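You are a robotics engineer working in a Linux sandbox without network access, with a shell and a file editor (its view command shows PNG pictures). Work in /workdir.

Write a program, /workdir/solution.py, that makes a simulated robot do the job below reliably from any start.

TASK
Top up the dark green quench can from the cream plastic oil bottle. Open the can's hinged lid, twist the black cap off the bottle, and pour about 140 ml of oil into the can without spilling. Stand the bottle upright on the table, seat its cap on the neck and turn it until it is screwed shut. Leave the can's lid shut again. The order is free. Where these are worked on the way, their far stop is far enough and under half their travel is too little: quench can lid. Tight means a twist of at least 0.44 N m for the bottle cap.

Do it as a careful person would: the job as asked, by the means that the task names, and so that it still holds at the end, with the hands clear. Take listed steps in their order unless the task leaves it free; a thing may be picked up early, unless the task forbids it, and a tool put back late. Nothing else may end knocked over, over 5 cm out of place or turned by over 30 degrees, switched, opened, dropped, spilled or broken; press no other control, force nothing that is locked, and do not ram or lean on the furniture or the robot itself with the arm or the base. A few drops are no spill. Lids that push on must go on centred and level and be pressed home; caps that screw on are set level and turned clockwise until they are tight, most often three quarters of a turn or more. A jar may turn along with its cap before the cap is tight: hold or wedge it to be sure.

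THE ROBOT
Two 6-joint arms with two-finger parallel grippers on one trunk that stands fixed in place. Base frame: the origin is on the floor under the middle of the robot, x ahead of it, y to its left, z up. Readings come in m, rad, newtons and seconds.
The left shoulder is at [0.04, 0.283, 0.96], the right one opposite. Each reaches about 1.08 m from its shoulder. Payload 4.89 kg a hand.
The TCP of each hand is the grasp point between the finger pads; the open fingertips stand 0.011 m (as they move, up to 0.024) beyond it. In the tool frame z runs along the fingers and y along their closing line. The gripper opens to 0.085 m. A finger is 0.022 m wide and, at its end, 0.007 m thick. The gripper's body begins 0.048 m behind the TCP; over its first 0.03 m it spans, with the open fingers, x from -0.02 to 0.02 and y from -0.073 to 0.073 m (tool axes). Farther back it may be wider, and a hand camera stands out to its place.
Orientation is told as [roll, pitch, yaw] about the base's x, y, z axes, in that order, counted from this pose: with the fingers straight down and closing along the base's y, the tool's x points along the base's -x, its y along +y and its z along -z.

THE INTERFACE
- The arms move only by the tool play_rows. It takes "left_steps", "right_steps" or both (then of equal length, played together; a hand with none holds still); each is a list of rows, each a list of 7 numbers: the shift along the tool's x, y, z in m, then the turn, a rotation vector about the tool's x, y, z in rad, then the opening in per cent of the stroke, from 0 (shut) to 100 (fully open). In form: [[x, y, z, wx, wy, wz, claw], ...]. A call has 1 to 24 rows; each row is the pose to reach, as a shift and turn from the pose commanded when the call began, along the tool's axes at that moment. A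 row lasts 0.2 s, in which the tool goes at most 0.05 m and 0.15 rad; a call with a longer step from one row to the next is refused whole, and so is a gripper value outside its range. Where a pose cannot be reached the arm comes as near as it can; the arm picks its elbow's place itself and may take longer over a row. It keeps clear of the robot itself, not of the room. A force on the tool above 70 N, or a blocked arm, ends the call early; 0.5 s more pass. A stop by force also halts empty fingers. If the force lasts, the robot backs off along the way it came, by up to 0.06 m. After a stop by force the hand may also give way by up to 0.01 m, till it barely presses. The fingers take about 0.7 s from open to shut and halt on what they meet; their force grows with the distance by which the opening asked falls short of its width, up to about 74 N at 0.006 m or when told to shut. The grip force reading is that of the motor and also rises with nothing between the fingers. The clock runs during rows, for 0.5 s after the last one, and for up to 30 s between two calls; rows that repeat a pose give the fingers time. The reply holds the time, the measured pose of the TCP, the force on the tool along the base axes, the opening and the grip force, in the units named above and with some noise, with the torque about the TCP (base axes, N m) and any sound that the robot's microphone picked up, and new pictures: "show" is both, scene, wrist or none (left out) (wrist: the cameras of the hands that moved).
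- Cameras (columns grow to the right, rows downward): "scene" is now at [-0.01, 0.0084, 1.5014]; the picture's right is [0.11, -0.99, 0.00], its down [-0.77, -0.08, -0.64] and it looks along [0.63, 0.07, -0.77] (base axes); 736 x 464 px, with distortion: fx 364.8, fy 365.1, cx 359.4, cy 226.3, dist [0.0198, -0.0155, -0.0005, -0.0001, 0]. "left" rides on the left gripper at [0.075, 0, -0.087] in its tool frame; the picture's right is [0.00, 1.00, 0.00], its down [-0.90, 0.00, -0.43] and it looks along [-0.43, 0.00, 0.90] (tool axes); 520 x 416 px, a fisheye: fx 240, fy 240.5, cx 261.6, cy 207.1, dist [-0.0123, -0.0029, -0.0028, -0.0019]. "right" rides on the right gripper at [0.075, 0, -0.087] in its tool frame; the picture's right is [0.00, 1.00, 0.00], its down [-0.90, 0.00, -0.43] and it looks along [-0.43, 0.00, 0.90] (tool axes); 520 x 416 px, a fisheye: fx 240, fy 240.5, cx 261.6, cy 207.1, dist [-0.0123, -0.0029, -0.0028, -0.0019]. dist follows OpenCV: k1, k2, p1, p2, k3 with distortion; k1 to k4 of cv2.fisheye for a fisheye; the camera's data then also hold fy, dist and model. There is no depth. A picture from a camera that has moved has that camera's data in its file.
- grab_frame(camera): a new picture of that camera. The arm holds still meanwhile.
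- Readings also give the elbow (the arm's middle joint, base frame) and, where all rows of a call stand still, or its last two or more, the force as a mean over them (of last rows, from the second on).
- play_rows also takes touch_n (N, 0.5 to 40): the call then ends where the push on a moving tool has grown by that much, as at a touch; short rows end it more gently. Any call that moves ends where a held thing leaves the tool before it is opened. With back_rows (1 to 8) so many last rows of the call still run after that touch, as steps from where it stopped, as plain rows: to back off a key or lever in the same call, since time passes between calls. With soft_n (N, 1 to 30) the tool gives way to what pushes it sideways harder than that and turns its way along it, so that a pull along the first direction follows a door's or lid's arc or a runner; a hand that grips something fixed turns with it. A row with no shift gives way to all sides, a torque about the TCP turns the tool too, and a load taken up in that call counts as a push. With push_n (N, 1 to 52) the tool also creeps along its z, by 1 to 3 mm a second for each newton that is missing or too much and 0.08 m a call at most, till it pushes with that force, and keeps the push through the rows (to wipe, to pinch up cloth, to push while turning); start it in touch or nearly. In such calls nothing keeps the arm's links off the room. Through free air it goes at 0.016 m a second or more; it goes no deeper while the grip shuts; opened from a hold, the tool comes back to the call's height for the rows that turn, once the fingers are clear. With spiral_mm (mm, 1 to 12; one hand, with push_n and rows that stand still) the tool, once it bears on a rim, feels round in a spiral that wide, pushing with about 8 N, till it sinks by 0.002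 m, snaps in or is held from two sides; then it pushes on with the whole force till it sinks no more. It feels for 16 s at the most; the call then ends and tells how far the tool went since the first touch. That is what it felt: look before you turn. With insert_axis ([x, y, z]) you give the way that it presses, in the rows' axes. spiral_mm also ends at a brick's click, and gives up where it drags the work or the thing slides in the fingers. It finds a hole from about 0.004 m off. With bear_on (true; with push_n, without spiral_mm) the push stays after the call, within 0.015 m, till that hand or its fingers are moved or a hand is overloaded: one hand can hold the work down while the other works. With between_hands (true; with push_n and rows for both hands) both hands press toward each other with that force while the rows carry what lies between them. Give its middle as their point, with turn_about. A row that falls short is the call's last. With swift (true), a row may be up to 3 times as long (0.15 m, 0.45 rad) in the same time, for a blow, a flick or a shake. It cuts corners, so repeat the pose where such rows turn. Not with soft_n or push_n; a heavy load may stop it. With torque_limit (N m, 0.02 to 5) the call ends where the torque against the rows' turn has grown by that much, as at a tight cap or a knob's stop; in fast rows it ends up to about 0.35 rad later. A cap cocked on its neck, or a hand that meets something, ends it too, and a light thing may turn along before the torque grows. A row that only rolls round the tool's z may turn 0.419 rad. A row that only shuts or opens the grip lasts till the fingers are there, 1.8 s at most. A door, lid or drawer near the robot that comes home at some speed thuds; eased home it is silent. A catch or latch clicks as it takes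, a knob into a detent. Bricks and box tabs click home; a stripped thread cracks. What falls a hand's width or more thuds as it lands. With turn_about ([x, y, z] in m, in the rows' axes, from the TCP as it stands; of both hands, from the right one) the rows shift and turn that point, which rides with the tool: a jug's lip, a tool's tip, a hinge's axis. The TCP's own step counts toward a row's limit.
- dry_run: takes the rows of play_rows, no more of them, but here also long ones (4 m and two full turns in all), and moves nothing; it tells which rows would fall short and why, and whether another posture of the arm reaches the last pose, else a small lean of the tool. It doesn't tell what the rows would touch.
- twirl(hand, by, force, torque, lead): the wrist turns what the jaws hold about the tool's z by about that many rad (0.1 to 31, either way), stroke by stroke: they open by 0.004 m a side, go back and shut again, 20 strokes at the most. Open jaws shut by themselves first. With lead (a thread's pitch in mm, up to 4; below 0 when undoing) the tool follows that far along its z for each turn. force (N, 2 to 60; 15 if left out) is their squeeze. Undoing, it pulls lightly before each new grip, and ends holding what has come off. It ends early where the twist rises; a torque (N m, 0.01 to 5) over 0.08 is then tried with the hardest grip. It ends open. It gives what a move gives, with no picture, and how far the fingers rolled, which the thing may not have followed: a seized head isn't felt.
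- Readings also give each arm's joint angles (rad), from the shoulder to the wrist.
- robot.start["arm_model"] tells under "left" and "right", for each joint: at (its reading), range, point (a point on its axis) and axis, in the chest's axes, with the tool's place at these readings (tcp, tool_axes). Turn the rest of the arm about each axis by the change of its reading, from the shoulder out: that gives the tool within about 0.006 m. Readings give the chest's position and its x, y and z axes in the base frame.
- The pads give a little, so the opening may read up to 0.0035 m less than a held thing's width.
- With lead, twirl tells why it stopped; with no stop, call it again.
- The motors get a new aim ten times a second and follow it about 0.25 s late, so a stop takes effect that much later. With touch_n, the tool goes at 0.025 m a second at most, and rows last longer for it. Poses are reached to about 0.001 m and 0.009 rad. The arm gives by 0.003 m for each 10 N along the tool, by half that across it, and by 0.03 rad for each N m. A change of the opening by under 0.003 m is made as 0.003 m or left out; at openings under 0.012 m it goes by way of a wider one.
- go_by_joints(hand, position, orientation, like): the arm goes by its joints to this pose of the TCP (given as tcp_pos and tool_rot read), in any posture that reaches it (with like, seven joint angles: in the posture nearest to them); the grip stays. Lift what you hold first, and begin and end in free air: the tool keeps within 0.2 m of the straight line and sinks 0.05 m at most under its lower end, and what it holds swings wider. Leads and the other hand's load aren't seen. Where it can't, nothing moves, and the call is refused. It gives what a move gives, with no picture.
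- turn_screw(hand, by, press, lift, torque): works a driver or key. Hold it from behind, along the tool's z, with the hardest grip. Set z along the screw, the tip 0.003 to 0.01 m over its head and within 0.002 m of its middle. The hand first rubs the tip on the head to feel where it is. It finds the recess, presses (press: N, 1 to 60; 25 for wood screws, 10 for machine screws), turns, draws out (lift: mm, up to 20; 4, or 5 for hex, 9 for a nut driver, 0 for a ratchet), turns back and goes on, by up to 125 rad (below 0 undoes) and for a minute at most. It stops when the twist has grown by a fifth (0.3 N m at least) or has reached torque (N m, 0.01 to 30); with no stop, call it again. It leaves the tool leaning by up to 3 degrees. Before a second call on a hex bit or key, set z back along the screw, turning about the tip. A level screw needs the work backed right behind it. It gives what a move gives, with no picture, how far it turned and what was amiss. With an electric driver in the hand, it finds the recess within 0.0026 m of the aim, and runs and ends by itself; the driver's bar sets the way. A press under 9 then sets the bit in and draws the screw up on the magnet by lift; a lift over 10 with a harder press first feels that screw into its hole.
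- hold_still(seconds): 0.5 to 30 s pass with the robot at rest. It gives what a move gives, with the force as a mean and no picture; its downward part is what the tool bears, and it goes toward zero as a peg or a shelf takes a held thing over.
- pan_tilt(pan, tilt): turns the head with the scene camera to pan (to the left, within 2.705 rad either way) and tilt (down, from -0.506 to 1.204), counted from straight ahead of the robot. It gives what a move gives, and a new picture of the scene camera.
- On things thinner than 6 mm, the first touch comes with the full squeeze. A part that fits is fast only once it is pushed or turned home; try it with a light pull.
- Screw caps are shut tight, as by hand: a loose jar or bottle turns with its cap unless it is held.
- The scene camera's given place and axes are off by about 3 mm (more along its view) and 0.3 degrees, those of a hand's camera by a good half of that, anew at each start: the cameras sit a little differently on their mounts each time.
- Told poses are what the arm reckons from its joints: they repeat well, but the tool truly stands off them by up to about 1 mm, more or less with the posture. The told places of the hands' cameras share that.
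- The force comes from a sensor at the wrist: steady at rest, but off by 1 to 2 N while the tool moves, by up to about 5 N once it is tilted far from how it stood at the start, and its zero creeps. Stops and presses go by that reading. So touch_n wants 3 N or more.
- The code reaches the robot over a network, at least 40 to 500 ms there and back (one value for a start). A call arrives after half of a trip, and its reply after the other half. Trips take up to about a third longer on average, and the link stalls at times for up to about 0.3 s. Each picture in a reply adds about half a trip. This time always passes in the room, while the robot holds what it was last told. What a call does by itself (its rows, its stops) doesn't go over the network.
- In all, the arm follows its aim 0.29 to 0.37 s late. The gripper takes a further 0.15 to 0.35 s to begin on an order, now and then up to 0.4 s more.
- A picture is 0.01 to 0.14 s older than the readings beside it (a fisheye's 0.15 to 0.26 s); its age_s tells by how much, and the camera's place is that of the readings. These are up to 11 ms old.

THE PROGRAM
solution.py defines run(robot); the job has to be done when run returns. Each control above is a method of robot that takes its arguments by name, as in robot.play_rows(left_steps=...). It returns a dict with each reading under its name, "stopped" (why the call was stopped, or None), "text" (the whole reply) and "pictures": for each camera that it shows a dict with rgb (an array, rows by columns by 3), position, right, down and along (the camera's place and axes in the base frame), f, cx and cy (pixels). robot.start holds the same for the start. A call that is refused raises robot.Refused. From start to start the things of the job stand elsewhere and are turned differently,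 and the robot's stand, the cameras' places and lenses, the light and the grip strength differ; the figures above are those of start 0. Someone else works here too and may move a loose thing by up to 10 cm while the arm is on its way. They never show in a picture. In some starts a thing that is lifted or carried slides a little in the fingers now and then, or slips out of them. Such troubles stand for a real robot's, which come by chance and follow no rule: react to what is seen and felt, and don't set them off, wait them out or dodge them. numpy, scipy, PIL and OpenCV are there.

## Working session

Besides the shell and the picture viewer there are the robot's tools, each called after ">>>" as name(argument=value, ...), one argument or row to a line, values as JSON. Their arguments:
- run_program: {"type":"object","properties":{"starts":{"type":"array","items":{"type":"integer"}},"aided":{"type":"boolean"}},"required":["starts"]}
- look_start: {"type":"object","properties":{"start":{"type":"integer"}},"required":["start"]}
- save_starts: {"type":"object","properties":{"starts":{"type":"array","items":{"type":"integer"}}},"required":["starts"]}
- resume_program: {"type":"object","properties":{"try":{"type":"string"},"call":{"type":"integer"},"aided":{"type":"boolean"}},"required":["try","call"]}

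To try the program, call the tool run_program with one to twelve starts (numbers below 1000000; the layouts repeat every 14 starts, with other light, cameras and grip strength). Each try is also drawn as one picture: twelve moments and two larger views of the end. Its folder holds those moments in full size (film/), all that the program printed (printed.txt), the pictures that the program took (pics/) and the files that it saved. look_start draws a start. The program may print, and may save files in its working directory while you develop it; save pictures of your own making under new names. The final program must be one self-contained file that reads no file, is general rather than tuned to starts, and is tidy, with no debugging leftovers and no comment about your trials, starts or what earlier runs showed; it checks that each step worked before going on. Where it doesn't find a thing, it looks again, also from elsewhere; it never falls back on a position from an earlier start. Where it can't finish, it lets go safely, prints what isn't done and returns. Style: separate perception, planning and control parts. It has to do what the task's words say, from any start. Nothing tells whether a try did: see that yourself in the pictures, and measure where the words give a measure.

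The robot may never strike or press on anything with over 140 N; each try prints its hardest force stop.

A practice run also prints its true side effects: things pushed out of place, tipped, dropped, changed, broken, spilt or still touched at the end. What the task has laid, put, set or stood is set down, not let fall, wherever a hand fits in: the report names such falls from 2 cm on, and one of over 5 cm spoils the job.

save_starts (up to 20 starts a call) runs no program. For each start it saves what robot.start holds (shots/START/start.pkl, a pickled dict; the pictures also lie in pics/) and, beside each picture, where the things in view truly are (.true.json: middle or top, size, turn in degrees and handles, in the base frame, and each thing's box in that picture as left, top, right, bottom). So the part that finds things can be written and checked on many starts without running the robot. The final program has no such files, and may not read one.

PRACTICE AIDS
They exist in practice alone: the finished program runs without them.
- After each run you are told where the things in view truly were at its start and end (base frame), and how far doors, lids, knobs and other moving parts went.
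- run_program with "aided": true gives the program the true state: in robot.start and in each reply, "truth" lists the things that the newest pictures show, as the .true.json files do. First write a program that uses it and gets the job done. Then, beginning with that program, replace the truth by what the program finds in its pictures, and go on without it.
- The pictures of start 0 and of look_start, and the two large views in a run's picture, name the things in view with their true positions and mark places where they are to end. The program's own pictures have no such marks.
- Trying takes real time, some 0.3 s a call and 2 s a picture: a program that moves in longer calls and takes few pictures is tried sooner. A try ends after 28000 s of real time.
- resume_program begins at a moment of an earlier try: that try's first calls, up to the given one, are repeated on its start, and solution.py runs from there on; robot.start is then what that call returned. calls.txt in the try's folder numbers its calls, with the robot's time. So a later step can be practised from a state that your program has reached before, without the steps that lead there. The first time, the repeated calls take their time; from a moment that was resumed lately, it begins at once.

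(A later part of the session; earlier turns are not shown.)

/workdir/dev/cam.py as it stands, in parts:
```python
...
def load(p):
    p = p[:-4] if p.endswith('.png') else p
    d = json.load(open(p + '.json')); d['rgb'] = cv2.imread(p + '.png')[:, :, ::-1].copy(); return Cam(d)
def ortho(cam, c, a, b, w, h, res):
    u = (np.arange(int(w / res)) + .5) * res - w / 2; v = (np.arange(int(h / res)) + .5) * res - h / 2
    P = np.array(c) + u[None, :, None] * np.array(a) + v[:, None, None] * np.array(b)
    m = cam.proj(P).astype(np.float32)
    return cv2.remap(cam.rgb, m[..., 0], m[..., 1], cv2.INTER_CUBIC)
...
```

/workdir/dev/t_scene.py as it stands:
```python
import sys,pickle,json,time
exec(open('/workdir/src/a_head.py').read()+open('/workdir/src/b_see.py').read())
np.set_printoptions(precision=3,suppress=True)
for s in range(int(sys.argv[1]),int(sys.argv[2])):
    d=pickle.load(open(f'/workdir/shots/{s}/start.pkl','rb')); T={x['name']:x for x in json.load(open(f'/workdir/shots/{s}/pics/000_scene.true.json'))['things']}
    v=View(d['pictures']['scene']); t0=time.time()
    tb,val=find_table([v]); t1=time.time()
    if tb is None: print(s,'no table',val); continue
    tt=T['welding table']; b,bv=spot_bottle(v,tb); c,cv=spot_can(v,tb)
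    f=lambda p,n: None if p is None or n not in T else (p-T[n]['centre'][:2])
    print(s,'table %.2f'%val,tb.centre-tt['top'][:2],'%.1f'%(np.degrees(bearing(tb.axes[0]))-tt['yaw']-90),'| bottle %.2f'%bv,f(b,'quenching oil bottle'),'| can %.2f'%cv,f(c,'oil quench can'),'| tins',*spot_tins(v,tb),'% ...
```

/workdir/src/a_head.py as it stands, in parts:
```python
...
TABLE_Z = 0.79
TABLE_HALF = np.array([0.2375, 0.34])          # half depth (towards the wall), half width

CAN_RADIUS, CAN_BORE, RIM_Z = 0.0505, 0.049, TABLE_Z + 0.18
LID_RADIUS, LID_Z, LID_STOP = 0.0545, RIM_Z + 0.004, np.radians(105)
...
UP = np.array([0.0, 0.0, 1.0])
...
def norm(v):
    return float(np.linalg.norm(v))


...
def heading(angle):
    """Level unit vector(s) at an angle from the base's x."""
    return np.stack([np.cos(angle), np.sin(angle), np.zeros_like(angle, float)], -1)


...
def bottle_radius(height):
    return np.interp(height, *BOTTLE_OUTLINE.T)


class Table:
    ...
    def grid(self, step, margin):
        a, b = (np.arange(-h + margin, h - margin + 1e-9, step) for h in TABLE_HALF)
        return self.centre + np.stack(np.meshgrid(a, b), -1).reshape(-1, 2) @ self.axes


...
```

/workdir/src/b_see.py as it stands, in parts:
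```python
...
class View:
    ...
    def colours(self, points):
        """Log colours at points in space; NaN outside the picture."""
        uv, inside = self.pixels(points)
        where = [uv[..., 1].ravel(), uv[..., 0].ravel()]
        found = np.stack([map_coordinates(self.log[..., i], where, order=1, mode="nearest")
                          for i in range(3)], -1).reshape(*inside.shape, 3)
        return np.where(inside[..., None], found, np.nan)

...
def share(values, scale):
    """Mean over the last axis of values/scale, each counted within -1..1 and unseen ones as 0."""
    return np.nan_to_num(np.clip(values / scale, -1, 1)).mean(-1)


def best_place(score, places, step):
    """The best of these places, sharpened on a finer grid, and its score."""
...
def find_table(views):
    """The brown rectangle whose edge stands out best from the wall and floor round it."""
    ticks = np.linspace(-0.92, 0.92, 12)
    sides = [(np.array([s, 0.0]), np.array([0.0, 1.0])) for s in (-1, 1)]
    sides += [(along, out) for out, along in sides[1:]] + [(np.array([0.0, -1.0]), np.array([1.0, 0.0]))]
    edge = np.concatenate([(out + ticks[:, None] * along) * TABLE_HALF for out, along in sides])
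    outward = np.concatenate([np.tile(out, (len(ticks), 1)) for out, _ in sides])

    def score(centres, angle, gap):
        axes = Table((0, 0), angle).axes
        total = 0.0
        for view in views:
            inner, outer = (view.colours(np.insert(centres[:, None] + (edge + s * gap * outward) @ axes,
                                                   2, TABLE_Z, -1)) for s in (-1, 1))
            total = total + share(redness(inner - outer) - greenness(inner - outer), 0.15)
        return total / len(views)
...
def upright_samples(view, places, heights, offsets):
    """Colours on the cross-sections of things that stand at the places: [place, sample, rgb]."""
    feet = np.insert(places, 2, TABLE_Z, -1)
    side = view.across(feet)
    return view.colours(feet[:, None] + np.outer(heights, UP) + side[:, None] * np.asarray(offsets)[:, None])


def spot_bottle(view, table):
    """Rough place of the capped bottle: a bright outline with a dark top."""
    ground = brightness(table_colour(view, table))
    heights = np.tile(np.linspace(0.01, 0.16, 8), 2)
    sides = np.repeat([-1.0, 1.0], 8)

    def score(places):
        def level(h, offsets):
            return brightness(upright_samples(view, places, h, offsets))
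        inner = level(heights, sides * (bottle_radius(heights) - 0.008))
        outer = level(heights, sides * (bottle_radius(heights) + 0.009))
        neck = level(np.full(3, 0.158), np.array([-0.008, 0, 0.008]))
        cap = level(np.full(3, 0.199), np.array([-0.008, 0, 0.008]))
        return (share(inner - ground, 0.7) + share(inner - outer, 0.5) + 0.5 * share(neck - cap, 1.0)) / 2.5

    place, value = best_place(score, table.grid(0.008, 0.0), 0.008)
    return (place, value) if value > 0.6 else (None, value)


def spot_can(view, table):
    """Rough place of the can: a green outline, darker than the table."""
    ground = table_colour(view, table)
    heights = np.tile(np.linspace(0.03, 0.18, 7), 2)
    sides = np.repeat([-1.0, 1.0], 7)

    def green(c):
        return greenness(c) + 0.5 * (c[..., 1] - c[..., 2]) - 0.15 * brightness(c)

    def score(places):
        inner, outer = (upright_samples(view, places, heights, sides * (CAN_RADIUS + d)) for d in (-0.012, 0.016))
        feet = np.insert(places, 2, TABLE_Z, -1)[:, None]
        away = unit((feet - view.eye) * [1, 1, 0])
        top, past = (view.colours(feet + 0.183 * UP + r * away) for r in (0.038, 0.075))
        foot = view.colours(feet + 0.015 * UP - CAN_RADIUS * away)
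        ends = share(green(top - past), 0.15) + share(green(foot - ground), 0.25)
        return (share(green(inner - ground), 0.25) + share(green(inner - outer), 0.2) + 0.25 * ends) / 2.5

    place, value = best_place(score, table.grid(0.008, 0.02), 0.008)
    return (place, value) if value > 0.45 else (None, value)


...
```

View /workdir/pics/m.png

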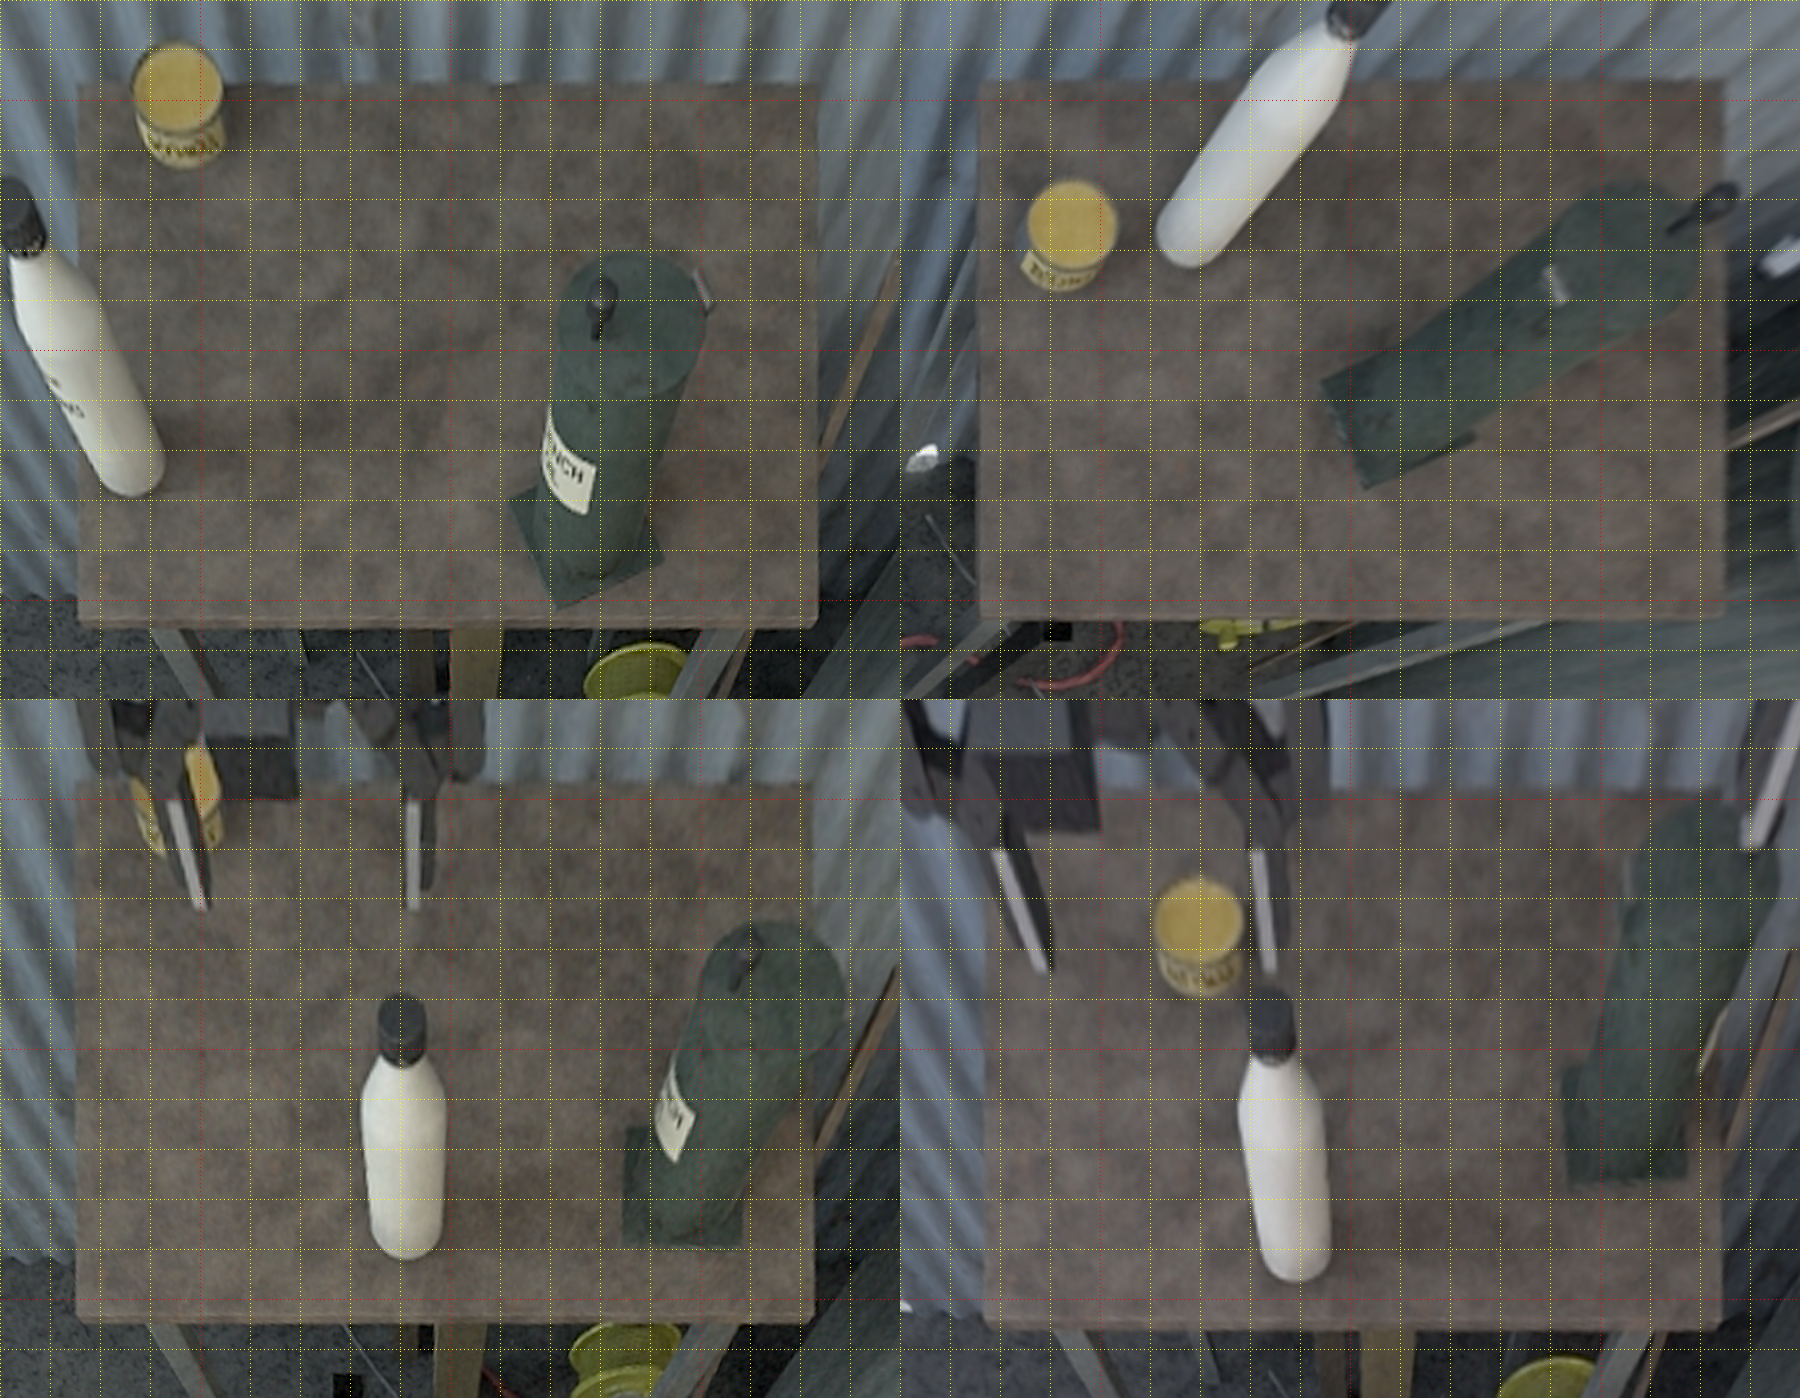

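```bash
cd /workdir/src; python3 - <<'EOF'
s=open('a_head.py').read().replace("np.array([0.2375, 0.34])  ","np.array([0.2675, 0.37])  "); open('a_head.py','w').write(s)
s=open('b_see.py').read()
old=s[s.index("    def score(places):\n        inner, outer = (upright_samples(view, places, heights, sides * (CAN_RADIUS"):s.index("    place, value = best_place(score, table.grid(0.008, 0.02)")]
new='''    def score(places):
        inner, outer = (upright_samples(view, places, heights, sides * (CAN_RADIUS + d)) for d in (-0.01, 0.012))
        feet = np.insert(places, 2, TABLE_Z, -1)[:, None]
        away = heading(np.arctan2(*(feet - view.eye)[..., 1::-1].transpose(2, 0, 1)) + np.linspace(-1, 1, 7))
        top, past = (view.colours(feet + (LID_Z - TABLE_Z) * UP + (LID_RADIUS + d) * away) for d in (-0.012, 0.014))
        foot, before = (view.colours(feet - r * away) for r in (0.048, 0.09))
        ends = share(green(top - past), 0.2) + share(green(foot - before), 0.3)
        return (share(green(inner - ground), 0.3) + share(green(inner - outer), 0.25) + 0.5 * ends) / 3

'''
s=s.replace(old,new)
s=s.replace('''    sides = [(np.array([s, 0.0]), np.array([0.0, 1.0])) for s in (-1, 1)]
    sides += [(along, out) for out, along in sides[1:]] + [(np.array([0.0, -1.0]), np.array([1.0, 0.0]))]
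    edge = np.concatenate([(out + ticks[:, None] * along) * TABLE_HALF for out, along in sides])
    outward = np.concatenate([np.tile(out, (len(ticks), 1)) for out, _ in sides])
''','''    outward = np.repeat([[1.0, 0.0], [-1.0, 0.0], [0.0, 1.0], [0.0, -1.0]], len(ticks), 0)
    edge = (outward + np.tile(ticks, 4)[:, None] * outward[:, ::-1]) * TABLE_HALF
''')
s=s.replace('''        return (share(inner - ground, 0.7) + share(inner - outer, 0.5) + 0.5 * share(neck - cap, 1.0)) / 2.5''','''        return (share(inner - ground, 1.0) + share(inner - outer, 1.0) + 0.5 * share(neck - cap, 1.2)) / 2.5''')
s=s.replace("(bottle_radius(heights) - 0.008)","(bottle_radius(heights) - 0.006)").replace("(bottle_radius(heights) + 0.009)","(bottle_radius(heights) + 0.006)")
s=s.replace("return (place, value) if value > 0.6 else (None, value)","return (place, value) if value > 0.5 else (None, value)")
open('b_see.py','w').write(s)
s=open('../dev/t_scene.py').read().replace("T={x['name']:x for x in json.load(open(f'/workdir/shots/{s}/pics/000_scene.true.json'))['things']}","T={x['name']:x for x in json.load(open(f'/workdir/shots/{s%14}/pics/000_scene.true.json'))['things']}")
open('../dev/t_scene.py','w').write(s)
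EOF
python3 ../dev/t_scene.py 0 74
```

```text
0 table 0.86 [-0.009  0.004] 0.0 | bottle 0.73 [-0.013  0.001] | can 0.78 [0.002 0.004] | tins [0.994 0.274] 0.4 0.1
1 table 0.83 [-0.003  0.001] 0.0 | bottle 0.85 [0.006 0.001] | can 0.72 [ 0.01  -0.002] | tins [0.998 0.268] 0.4 0.1
2 table 0.89 [-0.003 -0.005] 0.7 | bottle 0.92 [-0.003 -0.   ] | can 0.91 [ 0.003 -0.003] | tins [0.69  0.194] [ 0.533 -0.194] 0.5 0.1
3 table 0.89 [-0.013  0.004] -0.4 | bottle 0.83 [-0.01   0.002] | can 0.76 [-0.002  0.003] | tins [0.817 0.216] 0.4 0.1
4 table 0.54 [0.001 0.003] 2.9 | bottle 0.86 [ 0.003 -0.003] | can 0.87 [ 0.004 -0.006] | tins [0.819 0.135] 0.4 0.1
5 table 0.77 [-0.002 -0.004] -0.7 | bottle 0.87 [-0.    -0.002] | can 0.75 [ 0.007 -0.008] | tins [0.764 0.266] 0.5 0.2
6 table 0.87 [-0.017  0.005] 0.0 | bottle 0.86 [-0.012  0.003] | can 0.74 [-0.015  0.003] | tins [0.91 0.22] 0.5 0.1
7 table 0.89 [-0.012  0.004] 0.0 | bottle 0.81 [-0.     0.001] | can 0.71 [ 0.002 -0.002] | tins [ 0.812 -0.   ] 0.4 0.1
8 table 0.74 [-0.007  0.006] -0.7 | bottle 0.87 [0.001 0.007] | can 0.75 [0.004 0.006] | tins [0.955 0.206] 0.5 0.1
9 table 0.83 [-0.017 -0.   ] -0.7 | bottle 0.88 [-0.005  0.002] | can 0.82 [-0.007 -0.003] | tins [0.991 0.217] 0.5 0.1
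10 table 0.87 [-0.008  0.002] -0.4 | bottle 0.84 [-0.007  0.002] | can 0.85 [-0.009 -0.001] | tins [0.814 0.124] 0.4 0.1
11 table 0.81 [-0.002 -0.01 ] -0.4 | bottle 0.84 [ 0.007 -0.001] | can 0.71 [ 0.013 -0.001] | tins [1.06  0.217] 0.4 0.1
12 table 0.72 [-0.015  0.001] 0.7 | bottle 0.85 [-0.005 -0.001] | can 0.79 [-0.006 -0.002] | tins [0.915 0.155] 0.3 0.1
13 table 0.90 [-0.007  0.002] 0.0 | bottle 0.91 [-0.001  0.001] | can 0.72 [0.005 0.005] | tins [0.783 0.268] 0.3 0.1
14 table 0.86 [-0.013  0.001] 0.4 | bottle 0.70 [-0.014 -0.003] | can 0.79 [-0.001  0.001] | tins [0.991 0.268] 0.3 0.1
15 table 0.84 [-0.007  0.   ] -0.4 | bottle 0.84 [ 0.003 -0.001] | can 0.74 [-0.002 -0.001] | tins [0.992 0.266] 0.3 0.1
16 table 0.93 [-0.012 -0.004] 0.7 | bottle 0.91 [-0.016  0.001] | can 0.89 [-0.008  0.004] | tins [0.681 0.195] [ 0.523 -0.188] 0.4 0.1
17 table 0.86 [-0.014  0.001] 0.0 | bottle 0.82 [-0.004 -0.001] | can 0.74 [ 0.    -0.001] | tins [0.813 0.211] 0.3 0.1
18 table 0.72 [-0.003  0.002] 0.0 | bottle 0.84 [0.01  0.001] | can 0.86 [0.004 0.001] | tins [0.828 0.142] 0.4 0.1
19 table 0.78 [-0.015  0.004] 0.0 | bottle 0.91 [-0.012  0.002] | can 0.74 [-0.01   0.005] | tins [0.747 0.268] 0.5 0.2
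20 table 0.92 [-0.004 -0.   ] 0.0 | bottle 0.85 [-0.001 -0.   ] | can 0.73 [ 0.012 -0.004] | tins [0.929 0.219] 0.5 0.2
21 table 0.88 [-0.002 -0.   ] 0.0 | bottle 0.79 [0.011 0.005] | can 0.73 [ 0.015 -0.   ] | tins [0.821 0.003] 0.5 0.1
22 table 0.79 [-0.004 -0.002] 0.7 | bottle 0.85 [-0.     0.003] | can 0.74 [0.007 0.001] | tins [0.954 0.22 ] 0.5 0.1
23 table 0.87 [-0.003 -0.002] -0.4 | bottle 0.92 [0.004 0.003] | can 0.85 [ 0.001 -0.   ] | tins [1.011 0.221] 0.5 0.2
24 table 0.88 [-0.002  0.006] -0.4 | bottle 0.85 [0.003 0.004] | can 0.87 [0.007 0.001] | tins [0.829 0.132] 0.3 0.1
25 table 0.89 [-0.009 -0.002] 0.0 | bottle 0.86 [-0.001 -0.002] | can 0.75 [ 0.004 -0.001] | tins [1.049 0.216] 0.3 0.1
26 table 0.76 [-0.002  0.003] 0.0 | bottle 0.87 [0.007 0.001] | can 0.82 [ 0.01  -0.001] | tins [0.931 0.16 ] 0.3 0.1
27 table 0.96 [-0.017  0.006] -0.4 | bottle 0.85 [-0.002  0.004] | can 0.73 [0.002 0.004] | tins [0.779 0.268] 0.4 0.1
28 table 0.82 [-0.011  0.006] 0.0 | bottle 0.72 [-0.016 -0.001] | can 0.77 [0.001 0.004] | tins [0.992 0.274] 0.3 0.1
29 table 0.80 [-0.011  0.001] 0.0 | bottle 0.80 [-0.013  0.001] | can 0.73 [ 0.007 -0.002] | tins [0.982 0.274] 0.3 0.1
30 table 0.94 [-0.01  -0.001] 1.1 | bottle 0.92 [-0.005  0.004] | can 0.88 [-0.001  0.001] | tins [0.684 0.197] [ 0.523 -0.186] 0.4 0.1
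31 table 0.86 [-0.015 -0.006] -1.1 | bottle 0.83 [-0.002 -0.002] | can 0.74 [-0.001 -0.006] | tins [0.817 0.208] [ 0.427 -0.156] 0.3 0.1
32 table 0.71 [-0.015  0.004] -0.7 | bottle 0.81 [-0.013  0.003] | can 0.84 [-0.007  0.   ] | tins [0.812 0.137] 0.3 0.1
33 table 0.83 [-0.01   0.002] 0.0 | bottle 0.91 [-0.009 -0.   ] | can 0.75 [0.001 0.001] | tins [0.751 0.268] 0.3 0.1
34 table 0.92 [-0.002 -0.003] 0.4 | bottle 0.90 [ 0.002 -0.   ] | can 0.79 [ 0.011 -0.004] | tins [0.929 0.218] 0.3 0.1
35 table 0.89 [-0.014 -0.001] 0.0 | bottle 0.81 [0.002 0.002] | can 0.68 [ 0.002 -0.001] | tins [0.812 0.002] 0.3 0.1
36 table 0.80 [-0.012 -0.006] 0.4 | bottle 0.83 [-0.004 -0.   ] | can 0.75 [-0.003  0.002] | tins [0.945 0.214] 0.3 0.1
37 table 0.87 [-0.006 -0.001] 0.0 | bottle 0.88 [-0.006  0.001] | can 0.84 [-0.002 -0.   ] | tins [1.007 0.217] 0.3 0.1
38 table 0.90 [-0.01   0.004] 0.4 | bottle 0.84 [-0.002  0.001] | can 0.85 [-0.002  0.001] | tins [0.818 0.126] 0.3 0.1
39 table 0.80 [-0.015 -0.001] 0.0 | bottle 0.83 [-0.001  0.001] | can 0.76 [-0.004  0.   ] | tins [1.025 0.213] 0.4 0.1
40 table 0.78 [-0.005  0.001] 0.0 | bottle 0.85 [0.001 0.001] | can 0.82 [ 0.004 -0.003] | tins [0.924 0.158] 0.4 0.1
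41 table 0.93 [-0.012  0.002] 0.0 | bottle 0.90 [-0.003 -0.001] | can 0.74 [ 0.007 -0.001] | tins [0.778 0.264] 0.5 0.2
42 table 0.86 [-0.013  0.002] 0.0 | bottle 0.76 [0.001 0.001] | can 0.78 [0.    0.002] | tins [0.989 0.266] 0.4 0.1
43 table 0.82 [-0.018  0.014] -0.4 | bottle 0.83 [-0.012  0.006] | can 0.71 [-0.007  0.011] | tins [0.985 0.277] 0.5 0.2
44 table 0.84 [-0.    -0.005] 0.7 | bottle 0.89 [0.004 0.002] | can 0.88 [ 0.012 -0.005] | tins [0.69  0.195] 0.4 0.1
45 table 0.89 [-0.017  0.014] -1.1 | bottle 0.84 [-0.006  0.012] | can 0.74 [-0.005  0.012] | tins [0.813 0.226] [ 0.424 -0.141] 0.5 0.2
46 table 0.70 [-0.002  0.007] 0.0 | bottle 0.80 [0.002 0.006] | can 0.86 [0.006 0.004] | tins [0.826 0.143] 0.5 0.2
47 table 0.79 [-0.004  0.005] -0.7 | bottle 0.91 [-0.001  0.005] | can 0.75 [0.013 0.001] | tins [0.764 0.275] 0.5 0.2
48 table 0.93 [-0.     0.001] 0.7 | bottle 0.90 [0.004 0.002] | can 0.78 [0.015 0.003] | tins [0.929 0.223] 0.5 0.1
49 table 0.89 [-0.006  0.004] 0.0 | bottle 0.79 [-0.009  0.003] | can 0.73 [0.005 0.004] | tins [0.817 0.004] 0.5 0.1
50 table 0.80 [-0.015  0.006] 0.0 | bottle 0.86 [-0.004  0.005] | can 0.76 [-0.002  0.007] | tins [0.947 0.222] 0.5 0.1
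51 table 0.86 [ 0.001 -0.004] 0.0 | bottle 0.88 [0.007 0.002] | can 0.84 [ 0.011 -0.001] | tins [1.014 0.22 ] 0.5 0.1
52 table 0.86 [-0.002  0.001] 0.0 | bottle 0.89 [ 0.005 -0.002] | can 0.87 [ 0.008 -0.003] | tins [0.829 0.126] 0.4 0.1
53 table 0.84 [-0.005  0.004] 0.4 | bottle 0.82 [0.001 0.003] | can 0.75 [0.004 0.007] | tins [1.053 0.223] 0.4 0.1
54 table 0.76 [-0.007 -0.002] 0.4 | bottle 0.85 [-0.001  0.001] | can 0.84 [ 0.01  -0.002] | tins [0.922 0.159] 0.4 0.1
55 table 0.95 [-0.007  0.004] 0.0 | bottle 0.88 [0.001 0.003] | can 0.67 [0.011 0.003] | tins [0.785 0.269] 0.5 0.1
56 table 0.77 [0.    0.002] 0.4 | bottle 0.68 [-0.005 -0.002] | can 0.77 [0.012 0.002] | tins [1.004 0.27 ] 0.5 0.1
57 table 0.80 [-0.008 -0.   ] 0.4 | bottle 0.86 [-0.001  0.003] | can 0.74 [0.011 0.   ] | tins [0.994 0.273] 0.5 0.2
58 table 0.96 [-0.004 -0.001] 0.7 | bottle 0.90 [0.    0.004] | can 0.87 [-0.     0.006] | tins [0.69  0.197] [ 0.521 -0.176] 0.5 0.1
59 table 0.88 [-0.01   0.004] -0.7 | bottle 0.83 [-0.007  0.004] | can 0.74 [0.001 0.001] | tins [0.819 0.217] 0.5 0.2
60 table 0.73 [-0.004  0.007] -0.4 | bottle 0.83 [-0.007  0.008] | can 0.86 [0.006 0.001] | tins [0.826 0.145] 0.5 0.1
61 table 0.83 [-0.01   0.005] -1.4 | bottle 0.95 [-0.005  0.006] | can 0.76 [-0.004  0.007] | tins [0.758 0.272] 0.5 0.1
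62 table 0.88 [-0.015  0.006] 0.4 | bottle 0.86 [-0.006  0.004] | can 0.73 [0.002 0.004] | tins [0.92  0.224] 0.5 0.2
63 table 0.84 [-0.002  0.007] -0.4 | bottle 0.80 [-0.003  0.005] | can 0.74 [0.013 0.003] | tins [0.826 0.006] 0.4 0.1
64 table 0.80 [-0.011 -0.002] 0.0 | bottle 0.83 [-0.005  0.001] | can 0.76 [0.003 0.001] | tins [0.94  0.231] 0.5 0.1
65 table 0.87 [-0.011 -0.002] -0.4 | bottle 0.88 [-0.006  0.003] | can 0.82 [-0.009  0.   ] | tins [0.996 0.219] 0.5 0.1
66 table 0.86 [-0.02   0.015] 0.7 | bottle 0.85 [-0.006  0.009] | can 0.86 [-0.008  0.009] | tins [0.814 0.137] 0.2 0.1
67 table 0.83 [-0.002  0.002] 0.4 | bottle 0.83 [0.012 0.011] | can 0.75 [0.013 0.005] | tins [1.062 0.226] 0.3 0.1
68 table 0.73 [-0.009 -0.004] 0.7 | bottle 0.87 [-0.001  0.002] | can 0.82 [ 0.006 -0.003] | tins [0.923 0.16 ] 0.3 0.1
69 table 0.91 [-0.008  0.006] 0.0 | bottle 0.88 [-0.003  0.003] | can 0.69 [0.007 0.005] | tins [0.78  0.269] 0.3 0.1
70 table 0.85 [-0.013  0.009] 0.0 | bottle 0.73 [-0.017  0.002] | can 0.77 [-0.004  0.007] | tins [0.985 0.275] 0.3 0.1
71 table 0.80 [-0.017  0.005] 0.0 | bottle 0.86 [-0.009  0.003] | can 0.66 [-0.005  0.002] | tins [0.98  0.273] 0.3 0.1
72 table 0.94 [-0.    -0.003] 1.1 | bottle 0.90 [0.001 0.002] | can 0.88 [0.005 0.   ] | tins [0.692 0.195] [ 0.523 -0.181] 0.3 0.1
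73 table 0.88 [-0.007 -0.002] 0.0 | bottle 0.86 [ 0.003 -0.002] | can 0.76 [ 0.007 -0.008] | tins [0.823 0.211] 0.3 0.1
```

```bash
cd /workdir/dev; python3 - <<'EOF'
from cam import *
o=[]
for s in (0,4):
    T={x['name']:x for x in json.load(open(f'/workdir/shots/{s}/pics/000_scene.true.json'))['things']}['welding table']
    im=ortho(load(f'/workdir/shots/{s}/pics/000_scene'),[T['top'][0]+0.2675,0.7,0],[0,-1,0],[-1,0,0],0.9,0.5,0.002)
    o.append(grid(im,0.002,0.05))
# beam: same wall, two cameras
for f in ('../runs/002_start0/pics/038_left','../runs/002_start0/pics/041_left'):
    im=ortho(load(f),[0.773+0.2675+0.05,0.3,1.2],[0,-1,0],[0,0,-1],0.9,0.5,0.002); o.append(grid(im,0.002,0.05))
top=np.hstack(o)
b=[]
for f,c in (('../runs/004_start0/pics/068_left',[0.659,0.325]),('../runs/004_start0/pics/095_left',[0.642,0.1195]),('../runs/005_start0/pics/117_left',[0.642,0.1195])):
    cam=load(f); d=np.array([*c,0])-cam.o*[1,1,0]; d/=np.linalg.norm(d)
    b.append(grid(ortho(cam,[*c,0.94],[d[1],-d[0],0],[0,0,-1],0.12,0.14,0.0002),0.0002))
b=np.hstack([x[:699,:600] for x in b]); W=max(b.shape[1],top.shape[1])
pad=lambda x: np.pad(x,((0,0),(0,W-x.shape[1]),(0,0)))
cv2.imwrite('../pics/m.png',np.vstack([pad(top),pad(b)])[:,:,::-1])
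EOF
```

```text
(no output)
```

View /workdir/pics/m.png

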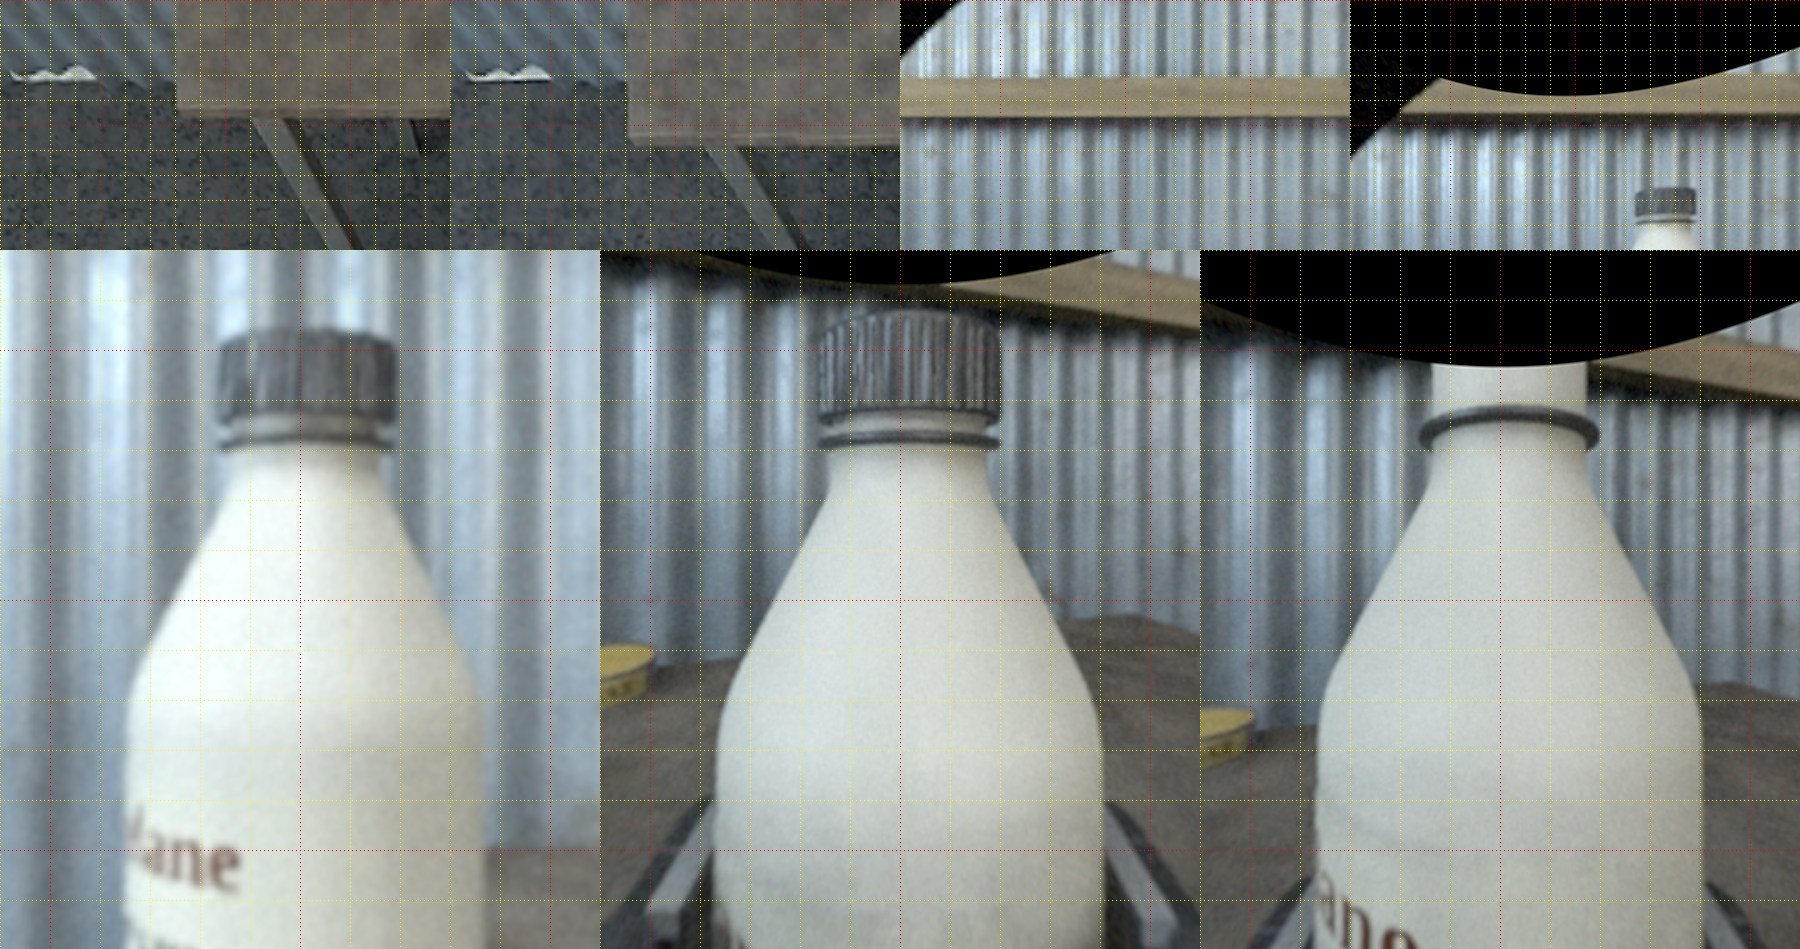

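```bash
cd /workdir; ls; ls dev src runs; cat src/a_head.py
```

```text
dev
pics
runs
shots
solution.py
src
start0
dev:
cam.py
e1.py
e2.py
e3.py
e4.py
e5.py
lib0.py
mont.py
t_kin.py
t_reach.py
t_reach2.py
t_scene.py

runs:
002_start0
003_start0
004_start0
005_start0
006_start0
007_start0

src:
a_head.py
b_see.py
"""Top up the quench can with about 140 ml of oil from the bottle, and shut both again.

Parts: geometry, perception (pictures -> places, oil level), planning (kinematics, clearance,
paths), control (checked arm moves) and the job itself.
"""
import warnings

import cv2
import numpy as np
from scipy.ndimage import gaussian_filter1d, map_coordinates
from scipy.optimize import least_squares
from scipy.spatial.transform import Rotation

# ======================================================================================
# The things of the job (m, rad, ml) and small geometry helpers
# ======================================================================================

TARGET_ML = 140.0

TABLE_Z = 0.79
TABLE_HALF = np.array([0.2675, 0.37])          # half depth (towards the wall), half width

CAN_RADIUS, CAN_BORE, RIM_Z = 0.0505, 0.049, TABLE_Z + 0.18
LID_RADIUS, LID_Z, LID_STOP = 0.0545, RIM_Z + 0.004, np.radians(105)
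HINGE_OUT, HINGE_Z = 0.059, RIM_Z + 0.004      # hinge axis: from the can's axis, height
LID_OUT, KNOB_OUT, KNOB_Z, KNOB_RADIUS = 0.002, 0.030, RIM_Z + 0.030, 0.011

BOTTLE_RADIUS, BOTTLE_HEIGHT, MOUTH_RADIUS = 0.035, 0.198, 0.0145
BOTTLE_OUTLINE = np.array([[0.0, 0.033], [0.006, 0.035], [0.128, 0.035], [0.137, 0.0332],
                           [0.176, 0.0155], [0.198, MOUTH_RADIUS]])      # height, radius
RING_HEIGHT, RING_RADIUS = 0.1805, 0.0175      # the dark ring on the neck
CAP_RADIUS, CAP_HEIGHT, CAP_TOP = 0.018, 0.016, 0.201

UP = np.array([0.0, 0.0, 1.0])
TOOL_DOWN = np.diag([-1.0, 1.0, -1.0])
CAMERA_AT, CAMERA_TILT = np.array([0.075, 0.0, -0.087]), 0.445


class Trouble(Exception):
    """A step did not work."""


def unit(v):
    v = np.asarray(v, float)
    return v / np.linalg.norm(v, axis=-1, keepdims=True)


def norm(v):
    return float(np.linalg.norm(v))


def wrap(angle):
    return (angle + np.pi) % (2 * np.pi) - np.pi


def heading(angle):
    """Level unit vector(s) at an angle from the base's x."""
    return np.stack([np.cos(angle), np.sin(angle), np.zeros_like(angle, float)], -1)


def bearing(v):
    return float(np.arctan2(v[1], v[0]))


def at_height(xy, z):
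    return np.array([xy[0], xy[1], z], float)


def turn(vector):
    """Rotation matrix of a rotation vector."""
    return cv2.Rodrigues(np.asarray(vector, float))[0]


def turn_of(matrix):
    return Rotation.from_matrix(matrix).as_rotvec()


def frame(z, x_hint):
    """Axes (as columns) with this z, and x as near to the hint as can be."""
    z = unit(z)
    x = unit(np.asarray(x_hint, float) - z * np.dot(x_hint, z))
    return np.column_stack([x, np.cross(z, x), z])


def from_rpy(rpy):
    return Rotation.from_euler("xyz", rpy).as_matrix() @ TOOL_DOWN


def to_rpy(matrix):
    with warnings.catch_warnings():
        warnings.simplefilter("ignore")
        return Rotation.from_matrix(matrix @ TOOL_DOWN).as_euler("xyz")


def bottle_radius(height):
    return np.interp(height, *BOTTLE_OUTLINE.T)


class Table:
    def __init__(self, centre, to_wall):
        self.centre = np.asarray(centre, float)
        self.axes = np.array([heading(to_wall)[:2], heading(to_wall + np.pi / 2)[:2]])

    def local(self, points):
        return (np.asarray(points)[..., :2] - self.centre) @ self.axes.T

    def margin(self, points):
        """How far inside the table's edge these points lie."""
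        return (TABLE_HALF - np.abs(self.local(points))).min(-1)

    def grid(self, step, margin):
        a, b = (np.arange(-h + margin, h - margin + 1e-9, step) for h in TABLE_HALF)
        return self.centre + np.stack(np.meshgrid(a, b), -1).reshape(-1, 2) @ self.axes


class Can:
    """The can's axis, the bearing of its hinge from that axis, and the lid's angle."""

    def __init__(self, xy, hinge=0.0, angle=0.0):
        self.xy, self.hinge, self.angle = np.asarray(xy, float), hinge, angle

    def opened(self, angle):
        return Can(self.xy, self.hinge, angle)

    @property
    def pivot(self):
        return at_height(self.xy, HINGE_Z) + HINGE_OUT * heading(self.hinge)

    @property
    def lid_axes(self):
        """Columns: from the knob towards the hinge, the hinge's axis, the lid's upper normal."""
        shut = frame(UP, heading(self.hinge))
        return turn(shut[:, 1] * self.angle) @ shut

    def on_lid(self, out, z):
        """The point of the lid that is `out` from the can's axis at height z when it is shut."""
        return self.pivot + self.lid_axes @ np.array([-HINGE_OUT - out, 0.0, z - HINGE_Z])

    @property
    def knob(self):
        return self.on_lid(KNOB_OUT, KNOB_Z)

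    @property
    def lid_centre(self):
        return self.on_lid(LID_OUT, LID_Z)
```

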